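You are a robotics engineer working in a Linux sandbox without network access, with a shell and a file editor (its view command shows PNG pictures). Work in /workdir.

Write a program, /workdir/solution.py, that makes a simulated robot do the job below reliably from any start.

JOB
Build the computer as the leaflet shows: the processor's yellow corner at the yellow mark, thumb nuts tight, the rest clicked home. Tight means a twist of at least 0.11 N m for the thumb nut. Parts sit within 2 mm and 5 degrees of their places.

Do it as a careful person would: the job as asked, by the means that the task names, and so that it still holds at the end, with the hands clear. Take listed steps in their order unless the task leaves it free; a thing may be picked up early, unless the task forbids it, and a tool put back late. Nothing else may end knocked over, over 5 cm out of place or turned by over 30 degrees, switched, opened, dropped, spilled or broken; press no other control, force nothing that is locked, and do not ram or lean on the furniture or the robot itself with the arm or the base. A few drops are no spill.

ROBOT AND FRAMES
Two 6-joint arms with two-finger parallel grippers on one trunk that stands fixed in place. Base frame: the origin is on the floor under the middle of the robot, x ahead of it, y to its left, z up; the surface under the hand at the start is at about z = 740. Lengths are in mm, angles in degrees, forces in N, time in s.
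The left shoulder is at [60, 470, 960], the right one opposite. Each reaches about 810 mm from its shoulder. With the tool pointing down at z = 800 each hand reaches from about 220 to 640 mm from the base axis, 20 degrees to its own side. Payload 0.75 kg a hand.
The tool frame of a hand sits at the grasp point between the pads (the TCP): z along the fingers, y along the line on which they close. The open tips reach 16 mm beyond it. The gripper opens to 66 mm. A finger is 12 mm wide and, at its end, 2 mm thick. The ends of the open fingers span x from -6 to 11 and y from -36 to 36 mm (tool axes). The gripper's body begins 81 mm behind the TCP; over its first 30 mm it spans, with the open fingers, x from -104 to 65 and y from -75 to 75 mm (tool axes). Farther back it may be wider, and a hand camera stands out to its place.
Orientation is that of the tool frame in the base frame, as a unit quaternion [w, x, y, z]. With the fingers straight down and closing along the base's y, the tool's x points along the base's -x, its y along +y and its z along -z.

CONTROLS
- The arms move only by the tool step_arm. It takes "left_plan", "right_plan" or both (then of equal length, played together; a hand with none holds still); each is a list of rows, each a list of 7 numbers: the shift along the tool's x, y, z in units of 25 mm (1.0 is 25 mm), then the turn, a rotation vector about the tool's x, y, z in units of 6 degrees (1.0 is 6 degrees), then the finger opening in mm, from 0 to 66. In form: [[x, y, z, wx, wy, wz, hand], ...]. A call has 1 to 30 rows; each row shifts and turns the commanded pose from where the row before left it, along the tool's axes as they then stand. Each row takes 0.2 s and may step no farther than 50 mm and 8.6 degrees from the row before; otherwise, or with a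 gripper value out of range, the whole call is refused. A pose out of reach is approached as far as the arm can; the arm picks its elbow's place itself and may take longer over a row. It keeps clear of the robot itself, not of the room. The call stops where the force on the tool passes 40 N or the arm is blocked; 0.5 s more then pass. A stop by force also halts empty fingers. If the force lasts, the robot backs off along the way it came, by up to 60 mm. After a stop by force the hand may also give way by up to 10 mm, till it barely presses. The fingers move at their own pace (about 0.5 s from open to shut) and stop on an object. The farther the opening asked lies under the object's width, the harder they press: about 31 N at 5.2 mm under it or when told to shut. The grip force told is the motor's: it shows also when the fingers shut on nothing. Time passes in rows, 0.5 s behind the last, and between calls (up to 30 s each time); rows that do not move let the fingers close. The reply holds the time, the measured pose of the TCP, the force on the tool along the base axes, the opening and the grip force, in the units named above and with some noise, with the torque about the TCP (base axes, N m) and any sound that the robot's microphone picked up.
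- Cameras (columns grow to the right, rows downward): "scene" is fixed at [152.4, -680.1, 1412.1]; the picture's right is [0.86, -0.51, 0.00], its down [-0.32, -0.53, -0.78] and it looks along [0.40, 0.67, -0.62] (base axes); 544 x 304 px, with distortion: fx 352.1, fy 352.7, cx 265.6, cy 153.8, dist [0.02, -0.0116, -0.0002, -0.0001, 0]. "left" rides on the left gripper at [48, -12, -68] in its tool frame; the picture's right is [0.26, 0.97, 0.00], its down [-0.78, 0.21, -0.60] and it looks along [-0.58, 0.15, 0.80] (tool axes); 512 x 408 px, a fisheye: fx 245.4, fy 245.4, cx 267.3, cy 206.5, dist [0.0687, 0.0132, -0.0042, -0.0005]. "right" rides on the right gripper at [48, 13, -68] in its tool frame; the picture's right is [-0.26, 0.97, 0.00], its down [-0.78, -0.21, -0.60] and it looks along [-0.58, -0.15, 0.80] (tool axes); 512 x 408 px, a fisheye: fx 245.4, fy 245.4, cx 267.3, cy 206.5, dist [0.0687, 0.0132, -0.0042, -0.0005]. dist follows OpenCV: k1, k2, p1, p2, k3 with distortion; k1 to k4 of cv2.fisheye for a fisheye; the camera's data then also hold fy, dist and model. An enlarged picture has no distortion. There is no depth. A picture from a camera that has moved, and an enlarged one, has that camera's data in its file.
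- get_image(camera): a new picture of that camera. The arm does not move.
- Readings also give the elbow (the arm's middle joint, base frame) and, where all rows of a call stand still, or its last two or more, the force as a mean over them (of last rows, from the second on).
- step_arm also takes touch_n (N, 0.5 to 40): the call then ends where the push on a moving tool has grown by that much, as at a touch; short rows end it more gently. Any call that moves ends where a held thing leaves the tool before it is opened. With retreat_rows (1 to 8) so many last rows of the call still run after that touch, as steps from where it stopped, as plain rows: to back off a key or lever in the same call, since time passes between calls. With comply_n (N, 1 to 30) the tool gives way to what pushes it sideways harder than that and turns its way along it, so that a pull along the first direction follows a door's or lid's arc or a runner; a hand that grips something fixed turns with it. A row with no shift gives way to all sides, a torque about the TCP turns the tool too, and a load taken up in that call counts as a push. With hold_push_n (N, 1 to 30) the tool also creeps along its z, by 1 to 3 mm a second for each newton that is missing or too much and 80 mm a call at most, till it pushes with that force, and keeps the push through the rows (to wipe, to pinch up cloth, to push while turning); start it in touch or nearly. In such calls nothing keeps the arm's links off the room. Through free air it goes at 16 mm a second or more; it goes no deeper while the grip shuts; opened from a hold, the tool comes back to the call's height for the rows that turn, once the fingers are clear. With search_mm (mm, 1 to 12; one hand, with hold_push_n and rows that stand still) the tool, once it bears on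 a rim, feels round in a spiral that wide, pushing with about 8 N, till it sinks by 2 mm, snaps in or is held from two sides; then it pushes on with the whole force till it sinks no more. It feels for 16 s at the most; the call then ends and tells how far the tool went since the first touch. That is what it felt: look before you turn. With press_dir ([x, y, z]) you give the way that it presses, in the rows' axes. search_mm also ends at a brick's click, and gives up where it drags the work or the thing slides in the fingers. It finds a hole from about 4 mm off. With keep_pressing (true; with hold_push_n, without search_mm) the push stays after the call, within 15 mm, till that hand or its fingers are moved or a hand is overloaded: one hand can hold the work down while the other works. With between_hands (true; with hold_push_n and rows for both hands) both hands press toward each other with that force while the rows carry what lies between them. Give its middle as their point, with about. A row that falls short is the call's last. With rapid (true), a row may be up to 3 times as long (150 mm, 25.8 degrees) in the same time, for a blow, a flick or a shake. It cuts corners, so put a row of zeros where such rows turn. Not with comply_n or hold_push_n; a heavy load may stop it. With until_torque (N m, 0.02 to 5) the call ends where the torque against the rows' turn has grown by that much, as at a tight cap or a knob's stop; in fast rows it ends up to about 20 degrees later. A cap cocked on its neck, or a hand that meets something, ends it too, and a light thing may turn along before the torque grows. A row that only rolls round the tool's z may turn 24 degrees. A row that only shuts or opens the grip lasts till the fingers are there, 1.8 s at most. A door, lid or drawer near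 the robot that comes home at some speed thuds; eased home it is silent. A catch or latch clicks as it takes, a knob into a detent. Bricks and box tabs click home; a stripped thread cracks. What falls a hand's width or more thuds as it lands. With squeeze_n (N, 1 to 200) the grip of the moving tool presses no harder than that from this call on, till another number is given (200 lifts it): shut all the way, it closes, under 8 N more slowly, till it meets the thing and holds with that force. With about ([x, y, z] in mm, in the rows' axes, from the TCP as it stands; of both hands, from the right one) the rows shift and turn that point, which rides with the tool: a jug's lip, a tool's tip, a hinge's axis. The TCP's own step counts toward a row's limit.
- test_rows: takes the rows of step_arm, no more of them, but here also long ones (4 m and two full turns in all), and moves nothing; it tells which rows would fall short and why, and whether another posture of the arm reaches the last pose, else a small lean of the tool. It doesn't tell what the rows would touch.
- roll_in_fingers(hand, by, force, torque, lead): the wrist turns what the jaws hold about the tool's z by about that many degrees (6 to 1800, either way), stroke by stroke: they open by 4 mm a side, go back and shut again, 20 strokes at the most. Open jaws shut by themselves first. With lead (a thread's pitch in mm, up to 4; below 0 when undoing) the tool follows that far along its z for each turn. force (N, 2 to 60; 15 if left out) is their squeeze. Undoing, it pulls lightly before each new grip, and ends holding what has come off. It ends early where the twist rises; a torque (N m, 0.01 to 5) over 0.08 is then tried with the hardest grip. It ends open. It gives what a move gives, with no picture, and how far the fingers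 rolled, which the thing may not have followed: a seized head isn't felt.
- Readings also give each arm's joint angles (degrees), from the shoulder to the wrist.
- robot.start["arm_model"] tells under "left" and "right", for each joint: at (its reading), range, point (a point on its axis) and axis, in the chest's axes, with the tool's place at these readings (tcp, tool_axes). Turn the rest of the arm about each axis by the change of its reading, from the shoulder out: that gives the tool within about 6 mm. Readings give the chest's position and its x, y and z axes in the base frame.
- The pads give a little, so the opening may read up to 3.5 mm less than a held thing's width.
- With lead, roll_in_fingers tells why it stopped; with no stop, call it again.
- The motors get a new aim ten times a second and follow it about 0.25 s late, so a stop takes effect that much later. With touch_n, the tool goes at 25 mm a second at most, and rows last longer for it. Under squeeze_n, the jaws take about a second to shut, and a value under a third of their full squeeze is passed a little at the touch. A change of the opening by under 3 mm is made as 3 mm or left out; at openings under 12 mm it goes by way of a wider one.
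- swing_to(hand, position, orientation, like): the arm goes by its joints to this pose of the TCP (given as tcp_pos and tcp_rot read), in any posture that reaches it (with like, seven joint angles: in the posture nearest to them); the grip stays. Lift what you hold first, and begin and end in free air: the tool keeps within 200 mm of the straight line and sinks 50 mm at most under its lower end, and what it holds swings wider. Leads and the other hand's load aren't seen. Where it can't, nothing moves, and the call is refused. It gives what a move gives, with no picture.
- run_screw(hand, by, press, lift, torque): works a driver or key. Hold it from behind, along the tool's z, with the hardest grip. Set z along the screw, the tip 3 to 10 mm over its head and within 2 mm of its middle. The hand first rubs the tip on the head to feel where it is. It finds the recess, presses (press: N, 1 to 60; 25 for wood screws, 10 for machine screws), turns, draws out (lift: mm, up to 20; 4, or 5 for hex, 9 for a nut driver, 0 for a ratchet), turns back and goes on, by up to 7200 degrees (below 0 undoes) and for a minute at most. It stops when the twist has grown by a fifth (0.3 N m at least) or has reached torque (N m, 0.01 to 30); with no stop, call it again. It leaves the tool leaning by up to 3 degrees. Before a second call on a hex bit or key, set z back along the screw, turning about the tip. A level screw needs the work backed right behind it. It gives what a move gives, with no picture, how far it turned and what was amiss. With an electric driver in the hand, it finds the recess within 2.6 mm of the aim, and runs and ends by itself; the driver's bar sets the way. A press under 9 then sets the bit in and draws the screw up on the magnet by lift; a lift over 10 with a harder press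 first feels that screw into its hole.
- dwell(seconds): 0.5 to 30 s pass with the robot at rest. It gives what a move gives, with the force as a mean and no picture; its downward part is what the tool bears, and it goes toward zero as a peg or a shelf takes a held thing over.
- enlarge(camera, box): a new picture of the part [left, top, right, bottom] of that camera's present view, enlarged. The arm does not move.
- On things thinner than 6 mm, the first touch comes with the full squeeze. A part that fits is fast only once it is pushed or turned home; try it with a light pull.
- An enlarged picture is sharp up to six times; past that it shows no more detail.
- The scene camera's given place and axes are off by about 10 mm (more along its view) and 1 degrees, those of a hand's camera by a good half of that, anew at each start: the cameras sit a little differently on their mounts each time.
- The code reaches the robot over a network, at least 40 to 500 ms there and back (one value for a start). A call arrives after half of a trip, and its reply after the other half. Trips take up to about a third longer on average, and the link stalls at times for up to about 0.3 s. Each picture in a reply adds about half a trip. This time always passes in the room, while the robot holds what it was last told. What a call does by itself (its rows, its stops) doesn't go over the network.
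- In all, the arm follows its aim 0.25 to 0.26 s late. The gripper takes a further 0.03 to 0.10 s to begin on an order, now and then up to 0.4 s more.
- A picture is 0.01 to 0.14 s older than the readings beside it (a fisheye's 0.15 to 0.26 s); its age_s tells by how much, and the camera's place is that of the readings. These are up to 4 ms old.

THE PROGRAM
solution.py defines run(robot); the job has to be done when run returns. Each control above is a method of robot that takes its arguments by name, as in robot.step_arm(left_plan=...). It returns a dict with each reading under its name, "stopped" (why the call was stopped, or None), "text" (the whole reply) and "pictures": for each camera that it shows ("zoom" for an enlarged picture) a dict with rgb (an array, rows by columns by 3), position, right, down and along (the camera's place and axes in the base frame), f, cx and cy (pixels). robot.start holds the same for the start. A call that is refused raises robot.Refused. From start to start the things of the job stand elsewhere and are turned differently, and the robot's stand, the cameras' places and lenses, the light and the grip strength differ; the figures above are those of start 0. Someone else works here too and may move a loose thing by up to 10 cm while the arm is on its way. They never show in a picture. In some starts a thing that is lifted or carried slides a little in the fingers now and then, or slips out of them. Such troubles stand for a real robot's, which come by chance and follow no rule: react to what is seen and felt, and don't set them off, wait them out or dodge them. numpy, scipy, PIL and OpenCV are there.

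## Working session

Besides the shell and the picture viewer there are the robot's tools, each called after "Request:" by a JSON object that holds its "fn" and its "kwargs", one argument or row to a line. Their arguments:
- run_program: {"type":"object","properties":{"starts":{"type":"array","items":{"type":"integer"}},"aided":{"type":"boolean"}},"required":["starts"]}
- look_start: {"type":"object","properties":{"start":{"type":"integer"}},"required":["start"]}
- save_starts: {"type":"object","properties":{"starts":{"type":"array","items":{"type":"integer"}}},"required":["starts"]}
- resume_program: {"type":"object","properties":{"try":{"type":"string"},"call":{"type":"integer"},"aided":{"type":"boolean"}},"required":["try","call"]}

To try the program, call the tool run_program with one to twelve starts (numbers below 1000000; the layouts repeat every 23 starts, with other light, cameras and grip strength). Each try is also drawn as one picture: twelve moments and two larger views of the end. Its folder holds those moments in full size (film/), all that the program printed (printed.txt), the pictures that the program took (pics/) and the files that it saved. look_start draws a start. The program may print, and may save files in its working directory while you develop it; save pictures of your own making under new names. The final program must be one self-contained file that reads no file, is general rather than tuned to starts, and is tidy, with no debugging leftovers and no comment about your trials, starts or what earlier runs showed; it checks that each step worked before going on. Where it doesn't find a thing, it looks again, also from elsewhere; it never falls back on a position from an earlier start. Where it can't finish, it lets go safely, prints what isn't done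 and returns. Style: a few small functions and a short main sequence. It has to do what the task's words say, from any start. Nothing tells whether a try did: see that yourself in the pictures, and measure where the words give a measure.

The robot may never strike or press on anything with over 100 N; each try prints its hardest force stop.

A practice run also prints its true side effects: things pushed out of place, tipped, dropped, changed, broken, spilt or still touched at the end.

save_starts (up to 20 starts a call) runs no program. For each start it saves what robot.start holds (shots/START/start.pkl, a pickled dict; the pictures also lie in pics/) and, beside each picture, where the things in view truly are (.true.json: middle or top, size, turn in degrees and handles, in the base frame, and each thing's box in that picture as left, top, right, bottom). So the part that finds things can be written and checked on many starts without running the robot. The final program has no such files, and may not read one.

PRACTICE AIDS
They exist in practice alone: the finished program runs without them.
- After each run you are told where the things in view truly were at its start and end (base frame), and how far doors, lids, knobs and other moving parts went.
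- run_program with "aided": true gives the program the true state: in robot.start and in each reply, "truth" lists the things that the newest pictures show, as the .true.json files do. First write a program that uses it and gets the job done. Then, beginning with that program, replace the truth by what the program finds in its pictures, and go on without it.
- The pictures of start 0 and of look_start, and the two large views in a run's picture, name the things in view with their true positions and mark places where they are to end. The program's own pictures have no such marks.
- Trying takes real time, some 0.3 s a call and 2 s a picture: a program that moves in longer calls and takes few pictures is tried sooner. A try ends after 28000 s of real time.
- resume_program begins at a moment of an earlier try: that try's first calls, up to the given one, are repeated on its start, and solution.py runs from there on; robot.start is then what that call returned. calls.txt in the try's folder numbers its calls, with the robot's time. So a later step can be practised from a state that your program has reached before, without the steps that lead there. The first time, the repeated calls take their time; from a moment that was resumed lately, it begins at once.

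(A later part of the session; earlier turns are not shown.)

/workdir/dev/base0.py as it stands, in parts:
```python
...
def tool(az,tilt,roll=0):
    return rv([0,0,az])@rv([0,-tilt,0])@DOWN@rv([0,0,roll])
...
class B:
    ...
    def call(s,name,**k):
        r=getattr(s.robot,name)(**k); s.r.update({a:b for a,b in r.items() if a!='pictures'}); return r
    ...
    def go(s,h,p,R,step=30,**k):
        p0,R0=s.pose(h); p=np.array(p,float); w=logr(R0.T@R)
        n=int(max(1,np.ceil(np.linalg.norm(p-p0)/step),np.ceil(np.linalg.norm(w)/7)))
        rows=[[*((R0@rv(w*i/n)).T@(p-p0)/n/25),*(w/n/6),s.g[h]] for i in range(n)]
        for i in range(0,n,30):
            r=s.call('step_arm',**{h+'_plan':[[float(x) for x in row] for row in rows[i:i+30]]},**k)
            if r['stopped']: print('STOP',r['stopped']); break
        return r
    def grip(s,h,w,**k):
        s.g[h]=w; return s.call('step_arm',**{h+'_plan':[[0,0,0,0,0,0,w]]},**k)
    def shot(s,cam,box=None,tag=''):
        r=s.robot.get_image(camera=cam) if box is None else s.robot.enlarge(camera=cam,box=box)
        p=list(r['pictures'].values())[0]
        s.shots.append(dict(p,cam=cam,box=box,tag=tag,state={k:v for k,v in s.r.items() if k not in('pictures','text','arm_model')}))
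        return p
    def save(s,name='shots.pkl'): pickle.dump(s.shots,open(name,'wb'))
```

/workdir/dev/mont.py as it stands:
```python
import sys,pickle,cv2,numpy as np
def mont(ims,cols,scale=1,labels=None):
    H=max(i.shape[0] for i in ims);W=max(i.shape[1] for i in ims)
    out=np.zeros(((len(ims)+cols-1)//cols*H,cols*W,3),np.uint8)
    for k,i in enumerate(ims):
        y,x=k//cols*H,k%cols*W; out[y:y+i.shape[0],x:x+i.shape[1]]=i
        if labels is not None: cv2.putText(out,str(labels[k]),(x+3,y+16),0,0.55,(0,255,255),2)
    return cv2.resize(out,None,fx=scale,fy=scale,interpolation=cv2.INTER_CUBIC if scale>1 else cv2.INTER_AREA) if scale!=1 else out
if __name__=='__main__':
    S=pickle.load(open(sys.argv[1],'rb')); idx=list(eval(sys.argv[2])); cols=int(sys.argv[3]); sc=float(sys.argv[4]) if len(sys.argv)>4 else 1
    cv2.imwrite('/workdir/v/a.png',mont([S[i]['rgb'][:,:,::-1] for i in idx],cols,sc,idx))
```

View /workdir/v/a.png

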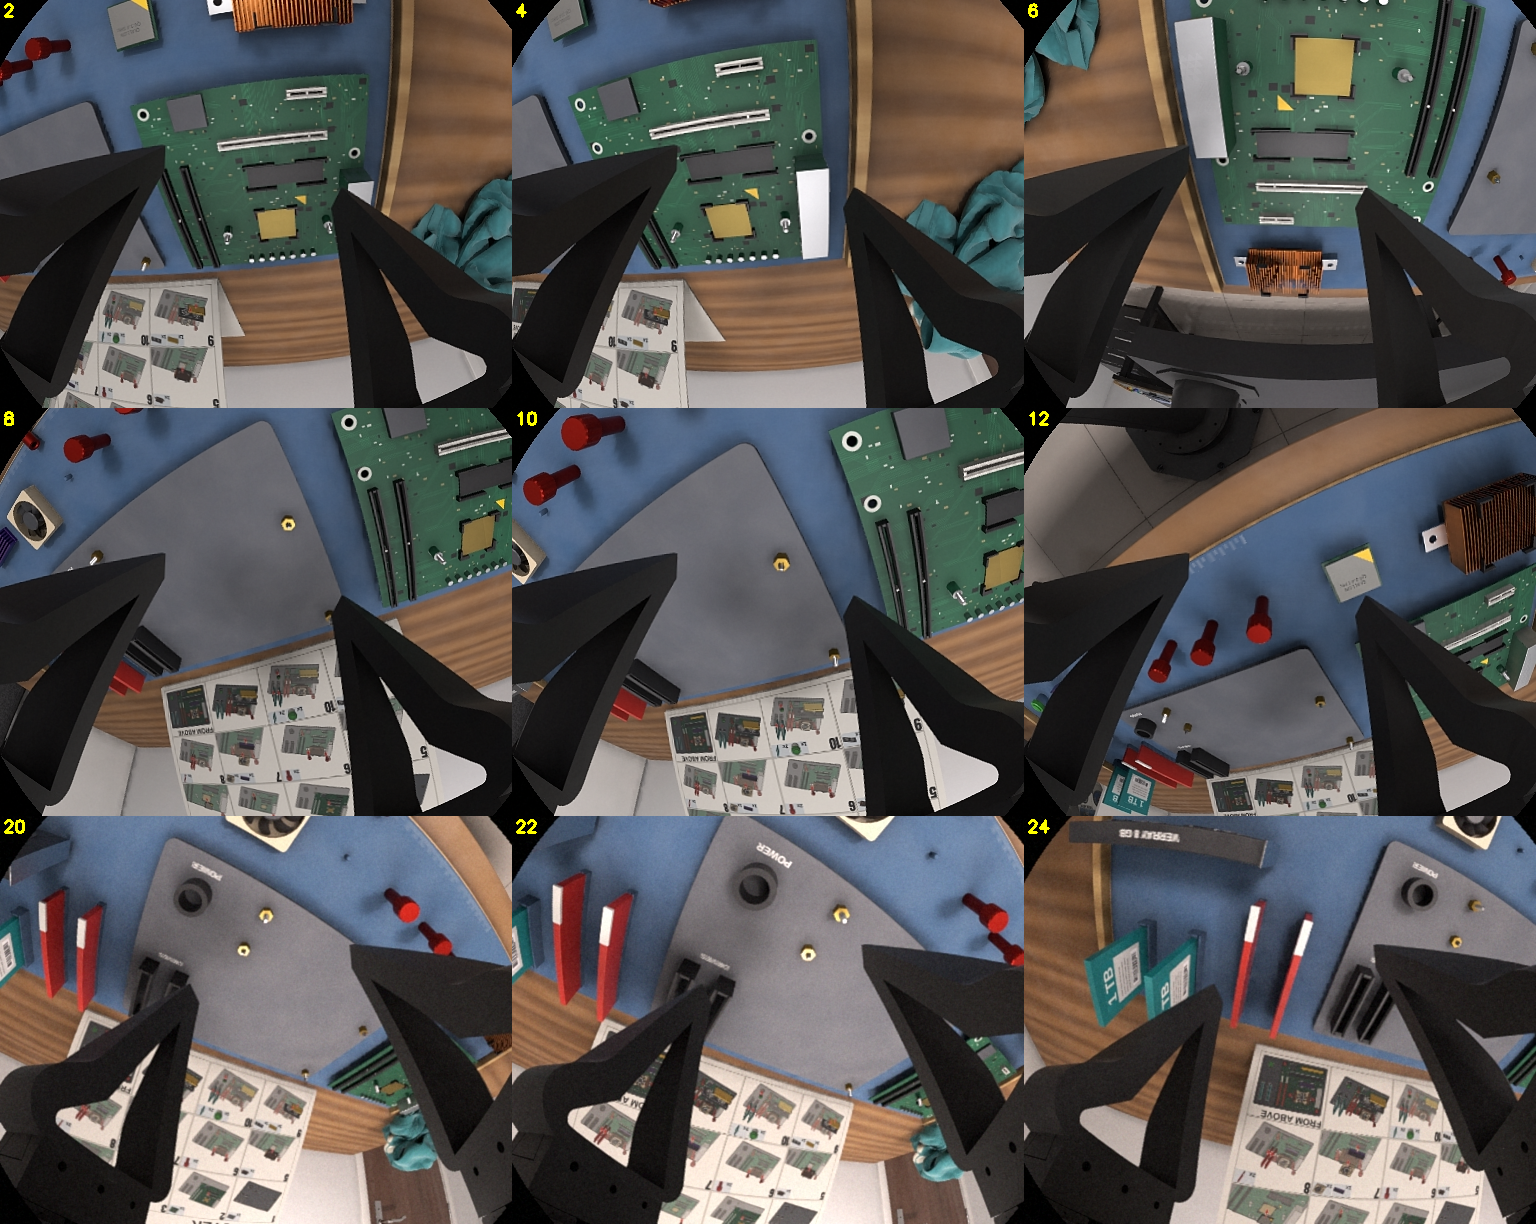

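```bash
cd /workdir; python3 dev/mont.py runs/006_start6/shots.pkl "[3,5,7,13,15,23,25,27,29]" 3
```

```text
(no output)
```

View /workdir/v/a.png

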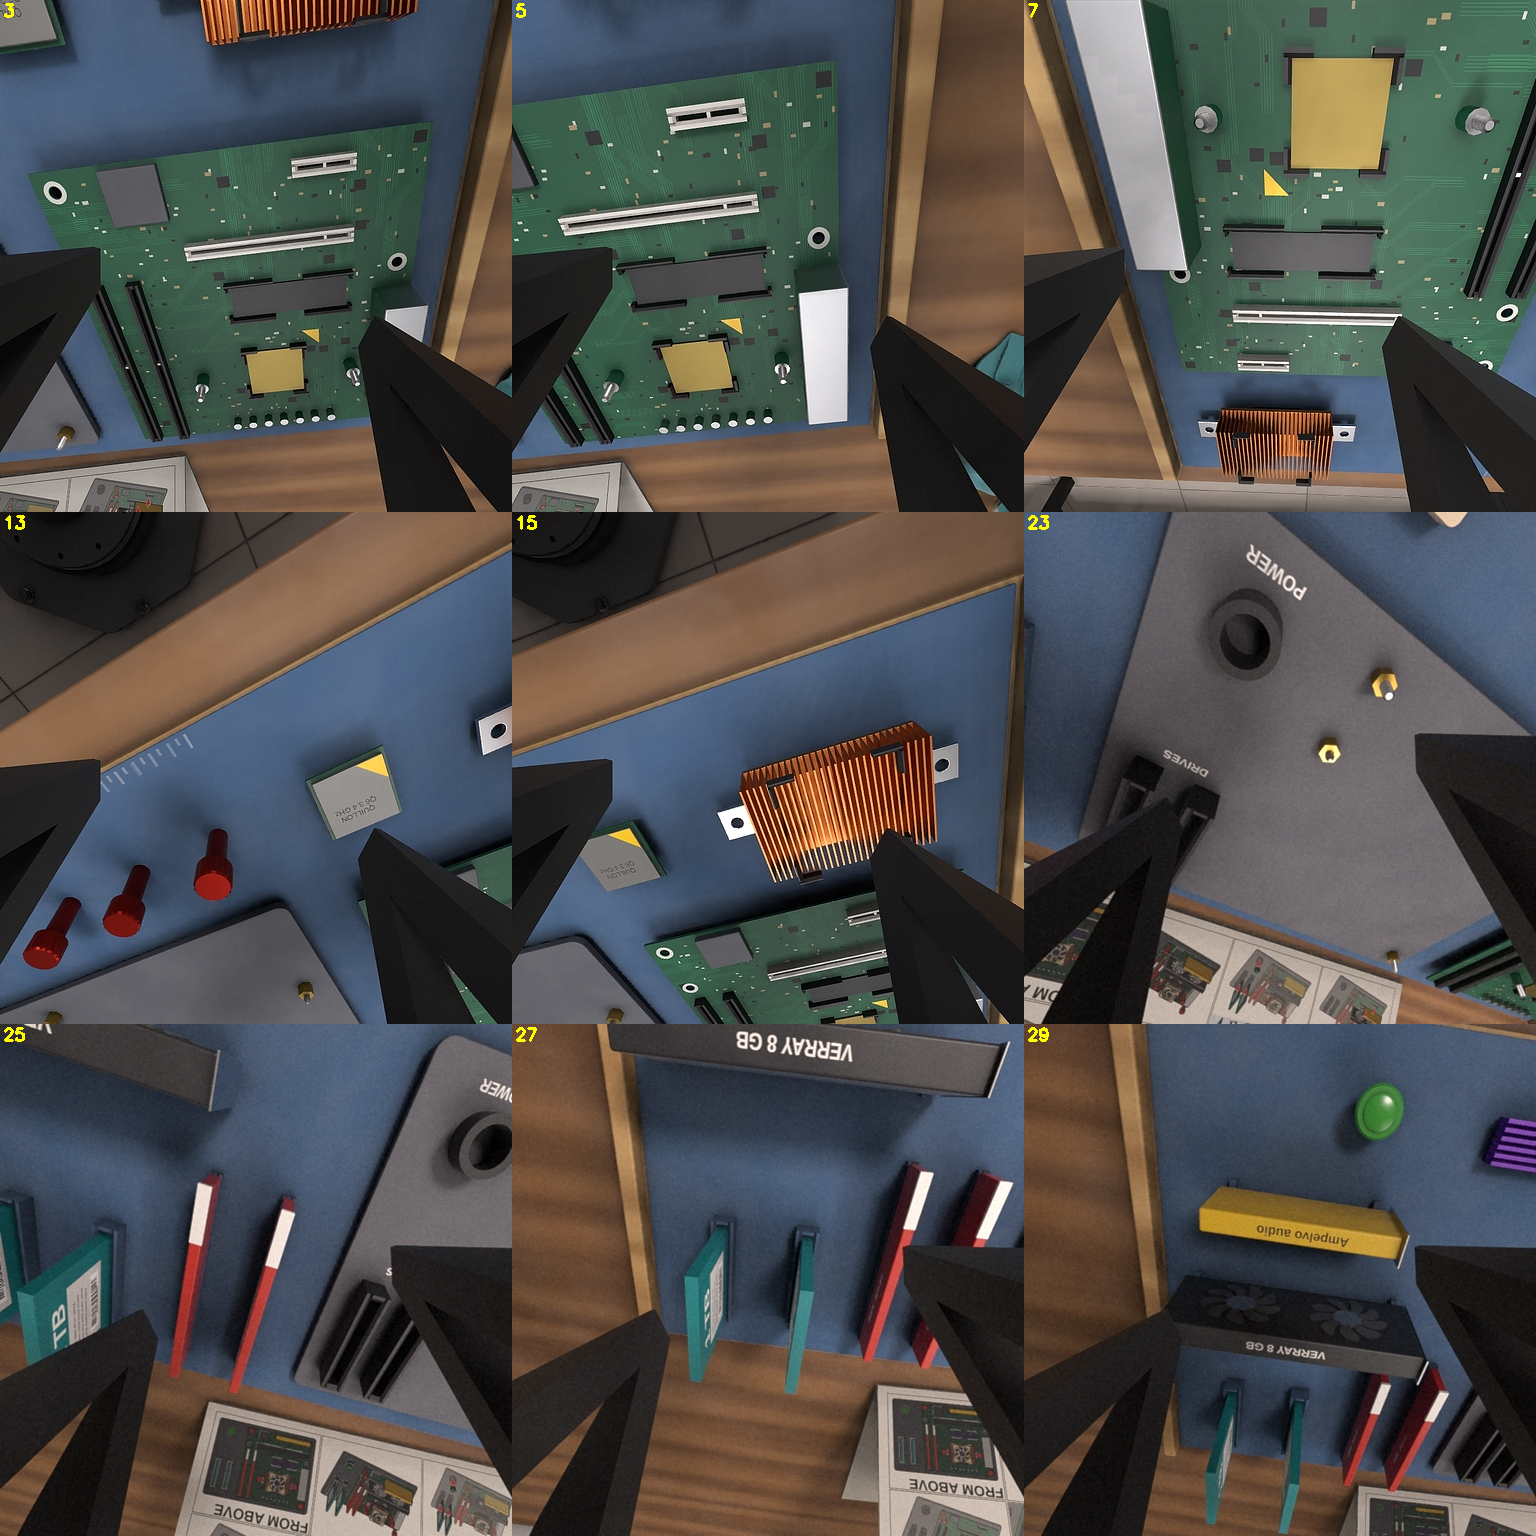

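```bash
cd /workdir/dev; cat > e2.py <<'E'
def run(robot):
    b=B(robot); t=time.time(); seen={}
    def view(h,p,az,tilt,roll=0,tiles=True):
        R=tool(az,tilt,roll)
        b.go(h,p,R); b.go(h,p,R)
        b.call('dwell',seconds=0.5)
        for x in b.r['truth']: seen[x['name']]=x
        tag=len(b.shots)
        b.shot(h,tag=tag)
        if tiles:
            for box in ([110,0,270,160],[250,0,410,160],[130,110,280,260],[230,110,380,260],[180,220,360,400]): b.shot(h,box,tag=tag)
    for v in [((400,200,900),-30,10),((470,270,860),0,0),((520,320,850),0,0),((560,290,850),-20,0,90),((560,250,850),-20,0,-90),((560,300,850),-20,0,170),((540,240,840),-20,20,0),
              ((560,100,850),-20,20),((480,100,860),-40,10),((380,180,830),0,0),((360,100,830),-20,20),((390,310,850),0,0),((400,300,850),0,0,90),((400,310,850),0,0,170),((380,290,840),-20,30),((330,0,830),-50,10),((330,300,950),-30,0)]:
        view('left',*v)
    for v in [((430,-80,880),45,10),((480,-130,830),30,10),((570,-110,850),10,25),((560,-140,850),35,20,90),((560,-230,870),20,0),((560,-230,850),20,0,-100),((580,-340,920),10,0),((560,-330,920),10,0,90),((420,-340,900),0,0),((450,-340,900),0,0,90),((450,-340,900),0,0,170),((360,-110,820),0,0),((350,-205,820),0,0),((340,-200,810),40,30),((340,-300,830),20,30),((360,-100,810),40,30),((330,-300,950),30,0)]:
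        view('right',*v)
    for k,v in seen.items(): print(v)
    b.save()
E
cat base0.py e2.py > ../solution.py
```

```text
(no output)
```

Request:
{"fn": "run_program", "kwargs": {
  "starts": [29],
  "aided": true
}}

```text
start 29: the program ran to its end; ended at 243 s after 306 calls; force stops 0; side effects: none; picture: runs/007_start29/film.png
truly, at the start (base frame, mm): green motherboard middle [550.0, 270.0, 775.0], turned -90.0 degrees; processor middle [385.0, 190.0, 760.0], turned -90.0 degrees; copper cooler middle [385.0, 310.0, 766.0], turned -90.0 degrees; thumb nut middle [380.0, 115.0, 769.0], turned -90.0 degrees; thumb nut middle [380.0, 63.0, 769.0], turned -90.0 degrees; thumb nut middle [380.0, 11.0, 769.0], turned -90.0 degrees; thumb nut middle [318.0, -50.0, 753.0], turned -169.0 degrees; cooler fan middle [380.0, -110.0, 755.0], turned -90.0 degrees; purple heat sink middle [365.0, -205.0, 755.0], turned -90.0 degrees; memory stick middle [590.0, -215.0, 768.0], turned -90.0 degrees; memory stick middle [590.0, -260.0, 768.0], turned -90.0 degrees; graphics card middle [480.0, -337.0, 787.0], turned -90.0 degrees; sound card middle [415.0, -341.0, 780.0], turned -90.0 degrees; teal drive middle [610.0, -320.0, 798.0], turned -90.0 degrees; teal drive middle [610.0, -380.0, 798.0], turned -90.0 degrees; green power button middle [360.0, -310.0, 761.0], turned -90.0 degrees
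truly, at the end (base frame, mm): green motherboard middle [550.0, 270.0, 775.0], turned -90.0 degrees; processor middle [385.0, 190.0, 760.0], turned -90.0 degrees; copper cooler middle [385.0, 310.0, 766.0], turned -90.0 degrees; thumb nut middle [380.0, 115.0, 769.0], turned -90.0 degrees; thumb nut middle [380.0, 11.0, 769.0], turned -90.0 degrees; thumb nut middle [318.0, -50.0, 753.0], turned -169.0 degrees; cooler fan middle [380.0, -110.0, 755.0], turned -90.0 degrees; purple heat sink middle [365.0, -205.0, 755.0], turned -90.0 degrees; memory stick middle [590.0, -215.0, 768.0], turned -90.0 degrees; memory stick middle [590.0, -260.0, 768.0], turned -90.0 degrees; graphics card middle [480.0, -337.0, 787.0], turned -90.0 degrees; sound card middle [415.0, -341.0, 780.0], turned -90.0 degrees; teal drive middle [610.0, -320.0, 798.0], turned -90.0 degrees; teal drive middle [610.0, -380.0, 798.0], turned -90.0 degrees; green power button middle [360.0, -310.0, 761.0], turned -90.0 degrees; blue project board middle [500.0, -20.0, 752.0], turned -90.0 degrees
{'name': 'green motherboard', 'centre': [550.0, 270.0, 775.0], 'size': [200.0, 200.0, 30.0], 'yaw': -90.0, 'tilt': 0, 'foot_top_z': [760.0, 790.0]}
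{'name': 'processor', 'centre': [385.0, 190.0, 760.0], 'size': [38.0, 38.0, 4.0], 'yaw': -90.0, 'tilt': 0, 'foot_top_z': [758.0, 762.0]}
{'name': 'copper cooler', 'centre': [385.0, 310.0, 766.0], 'size': [120.0, 55.0, 37.0], 'yaw': -90.0, 'tilt': 0, 'foot_top_z': [748.0, 785.0]}
{'name': 'thumb nut', 'centre': [318.0, -50.0, 753.0], 'size': [18.0, 18.0, 43.0], 'yaw': -169.0, 'tilt': 101, 'foot_top_z': [740.0, 766.0]}
{'name': 'cooler fan', 'centre': [380.0, -110.0, 755.0], 'size': [50.0, 50.0, 15.0], 'yaw': -90.0, 'tilt': 0, 'foot_top_z': [748.0, 763.0]}
{'name': 'purple heat sink', 'centre': [365.0, -205.0, 755.0], 'size': [72.0, 22.0, 14.0], 'yaw': -90.0, 'tilt': 0, 'foot_top_z': [748.0, 762.0]}
{'name': 'memory stick', 'centre': [590.0, -260.0, 768.0], 'size': [7.0, 133.0, 36.0], 'yaw': -90.0, 'tilt': 0, 'foot_top_z': [750.0, 786.0]}
{'name': 'graphics card', 'centre': [480.0, -337.0, 787.0], 'size': [163.0, 18.0, 75.0], 'yaw': -90.0, 'tilt': 0, 'foot_top_z': [750.0, 825.0]}
{'name': 'sound card', 'centre': [415.0, -341.0, 780.0], 'size': [108.0, 18.0, 61.0], 'yaw': -90.0, 'tilt': 0, 'foot_top_z': [750.0, 811.0]}
{'name': 'teal drive', 'centre': [610.0, -380.0, 798.0], 'size': [7.0, 70.0, 100.0], 'yaw': -90.0, 'tilt': 0, 'foot_top_z': [748.0, 848.0]}
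{'name': 'green power button', 'centre': [360.0, -310.0, 761.0], 'size': [24.0, 24.0, 26.0], 'yaw': -90.0, 'tilt': 0, 'foot_top_z': [748.0, 774.0]}
```

```bash
cd /workdir; python3 dev/mont.py runs/007_start29/shots.pkl "[9,10,15,16,21,22,27,28,33,34,39,40]" 4 0.85
```

```text
(no output)
```

View /workdir/v/a.png

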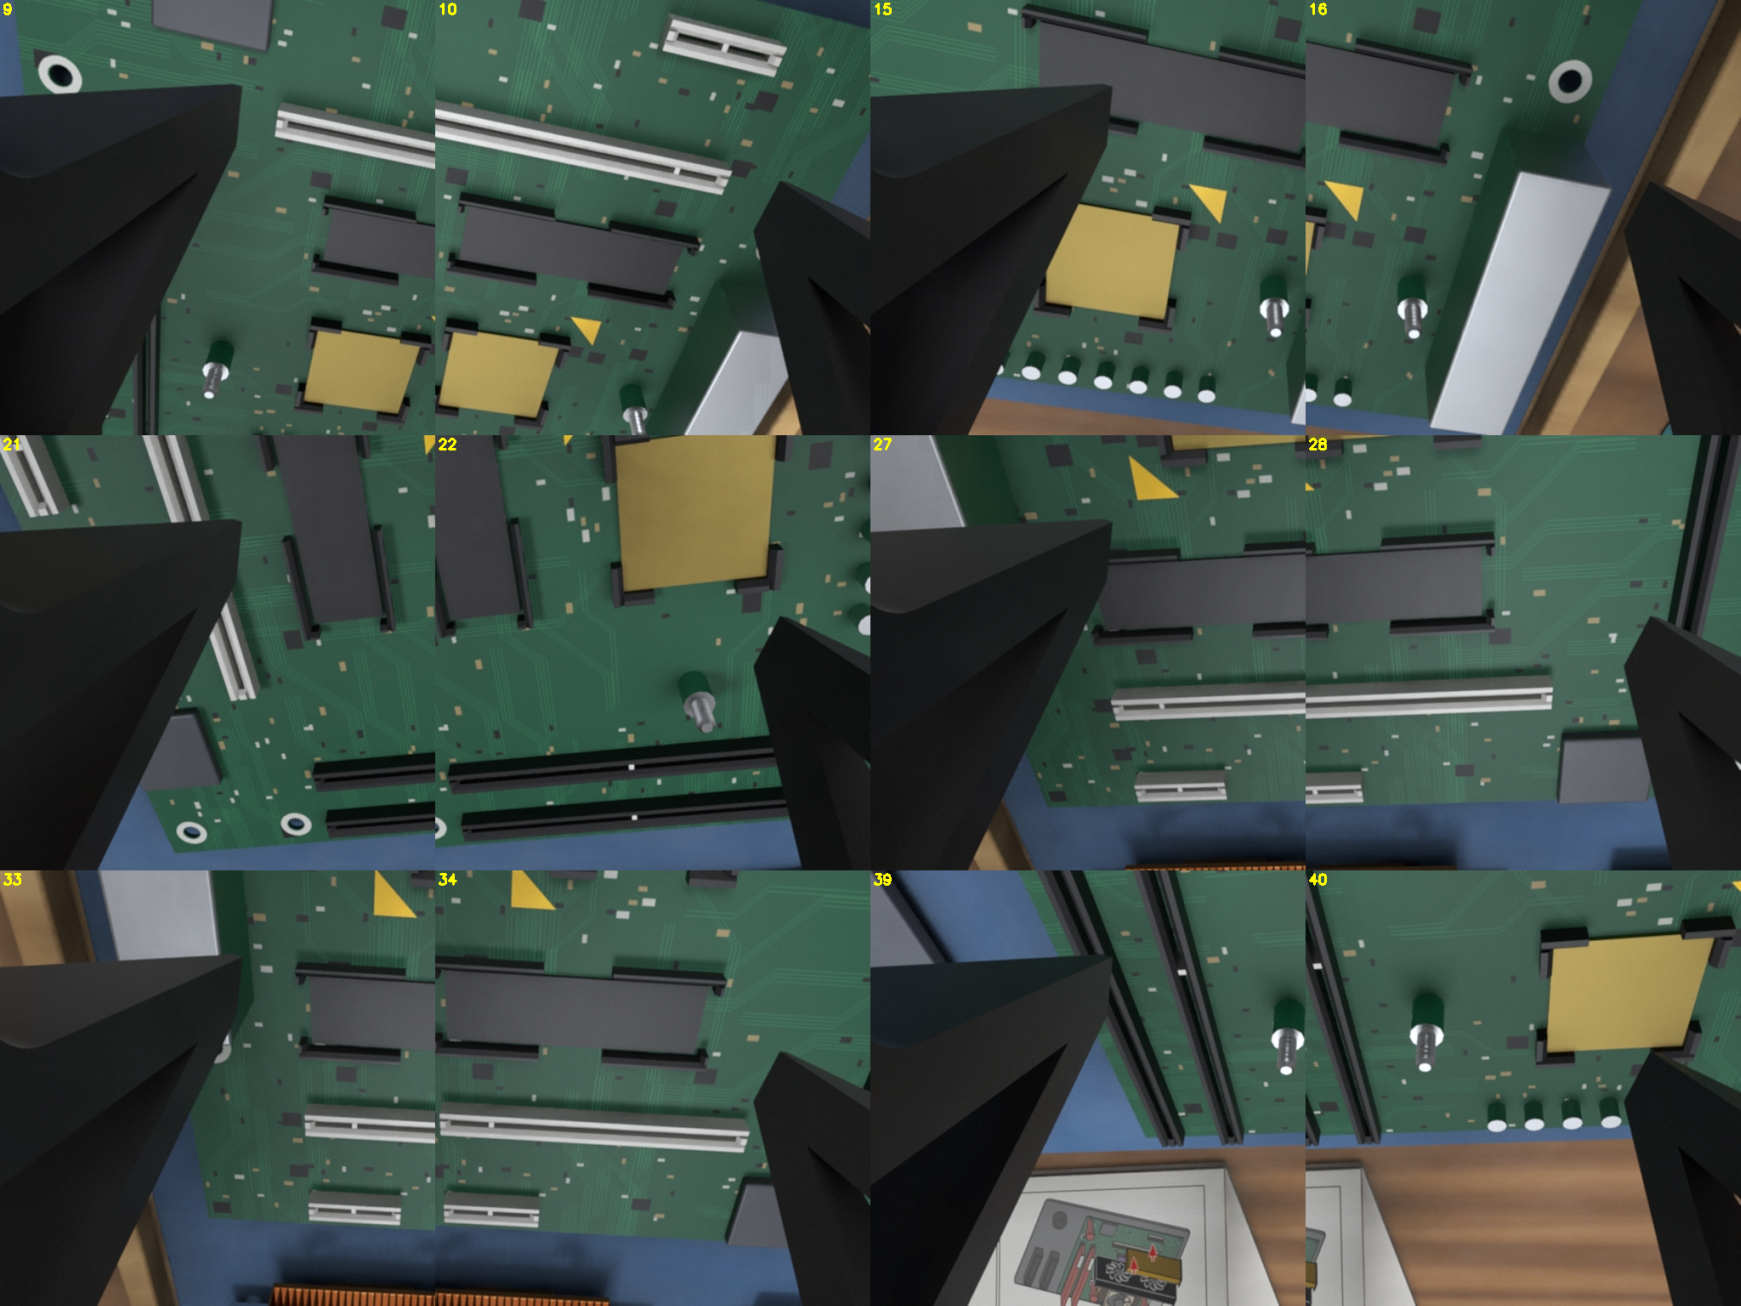

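```bash
cd /workdir/dev; cat > e3.py <<'E'
def look(b,cam,P,rad,tag=''):
    p=b.last[cam]
    X=np.array([p['right'],p['down'],p['along']])@(np.array(P)-p['position'])
    if p['model']=='fisheye':
        th=np.arctan2(np.hypot(X[0],X[1]),X[2]); k=p['dist']; td=th*(1+k[0]*th**2+k[1]*th**4+k[2]*th**6+k[3]*th**8)
        uv=X[:2]/np.hypot(X[0],X[1])*td*p['f']+[p['cx'],p['cy']]
    else: uv=X[:2]/X[2]*p['f']+[p['cx'],p['cy']]
    r=rad*p['f']/np.linalg.norm(X); H,W=p['rgb'].shape[:2]
    box=[int(max(0,uv[0]-r)),int(max(0,uv[1]-r)),int(min(W,uv[0]+r)),int(min(H,uv[1]+r))]
    return b.shot(cam,box,tag)
def run(robot):
    b=B(robot); b.last=dict(robot.start['pictures'])
    P=np.array([300,60,950.])
    b.go('right',(250,-250,1000),tool(60,20))
    b.go('left',(300,150,950),tool(-90,0))
    b.go('right',(300,-170,1030),tool(90,55,0))
    b.go('left',P,tool(-90,0))
    for roll in (0,45,90,180,-90):
        if roll==-90: b.go('left',P,tool(-90,0,90)); b.go('left',P,tool(-90,0,0))
        b.go('left',P,tool(-90,0,roll+0.));b.go('left',P,tool(-90,0,roll+0.))
        b.last['right']=b.shot('right',tag=roll)
        look(b,'right',P+[0,0,70],130,roll)
        look(b,'right',P+[0,0,20],70,roll)
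        look(b,'scene',P+[0,0,60],130,roll)
    b.go('left',(400,150,900),tool(-30,0))
    for w in (66,40,20,7,0):
        b.grip('left',w); b.call('dwell',seconds=.5); print(w,b.r['left_grip_width'],b.r['left_grasp_force'])
        b.shot('left',tag=w); b.shot('left',[140,70,400,330],tag=w)
    b.save()
E
cat base0.py e3.py > ../solution.py
```

```text
(no output)
```

Request:
{"fn": "run_program", "kwargs": {
  "starts": [4]
}}

```text
start 4: the program ran to its end; ended at 64 s after 57 calls; force stops 0; side effects: none; picture: runs/008_start4/film.png
truly, at the start (base frame, mm): green motherboard middle [550.0, 270.0, 775.0], turned -90.0 degrees; processor middle [385.0, 190.0, 760.0], turned -90.0 degrees; copper cooler middle [352.0, 339.0, 766.0], turned -176.0 degrees; thumb nut middle [380.0, 115.0, 769.0], turned -90.0 degrees; thumb nut middle [386.0, 42.0, 756.0], turned 179.0 degrees; thumb nut middle [380.0, 11.0, 769.0], turned -90.0 degrees; thumb nut middle [380.0, -41.0, 769.0], turned -90.0 degrees; cooler fan middle [380.0, -110.0, 755.0], turned -90.0 degrees; purple heat sink middle [307.0, 76.0, 752.0], turned 81.0 degrees; memory stick middle [590.0, -215.0, 768.0], turned -90.0 degrees; memory stick middle [590.0, -260.0, 768.0], turned -90.0 degrees; graphics card middle [480.0, -337.0, 787.0], turned -90.0 degrees; sound card middle [415.0, -341.0, 780.0], turned -90.0 degrees; teal drive middle [610.0, -320.0, 798.0], turned -90.0 degrees; teal drive middle [610.0, -380.0, 798.0], turned -90.0 degrees; green power button middle [360.0, -310.0, 761.0], turned -90.0 degrees
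truly, at the end (base frame, mm): green motherboard middle [550.0, 270.0, 775.0], turned -90.0 degrees; processor middle [385.0, 190.0, 760.0], turned -90.0 degrees; copper cooler middle [352.0, 339.0, 766.0], turned -176.0 degrees; thumb nut middle [380.0, 115.0, 769.0], turned -90.0 degrees; thumb nut middle [386.0, 42.0, 756.0], turned 179.0 degrees; thumb nut middle [380.0, 11.0, 769.0], turned -90.0 degrees; thumb nut middle [380.0, -41.0, 769.0], turned -90.0 degrees; cooler fan middle [380.0, -110.0, 755.0], turned -90.0 degrees; purple heat sink middle [307.0, 76.0, 752.0], turned 81.0 degrees; memory stick middle [590.0, -215.0, 768.0], turned -90.0 degrees; memory stick middle [590.0, -260.0, 768.0], turned -90.0 degrees; graphics card middle [480.0, -337.0, 787.0], turned -90.0 degrees; sound card middle [415.0, -341.0, 780.0], turned -90.0 degrees; teal drive middle [610.0, -320.0, 798.0], turned -90.0 degrees; teal drive middle [610.0, -380.0, 798.0], turned -90.0 degrees; green power button middle [360.0, -310.0, 761.0], turned -90.0 degrees
66 66.1 0.0
40 39.9 0.1
20 19.9 0.1
7 5.9 0.1
0 0.0 25.9
```

```bash
cd /workdir; python3 dev/mont.py runs/008_start4/shots.pkl "[1,5,9,13,17,2,10,14,21,23,25,29]" 4 0.85
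```

```text
(no output)
```

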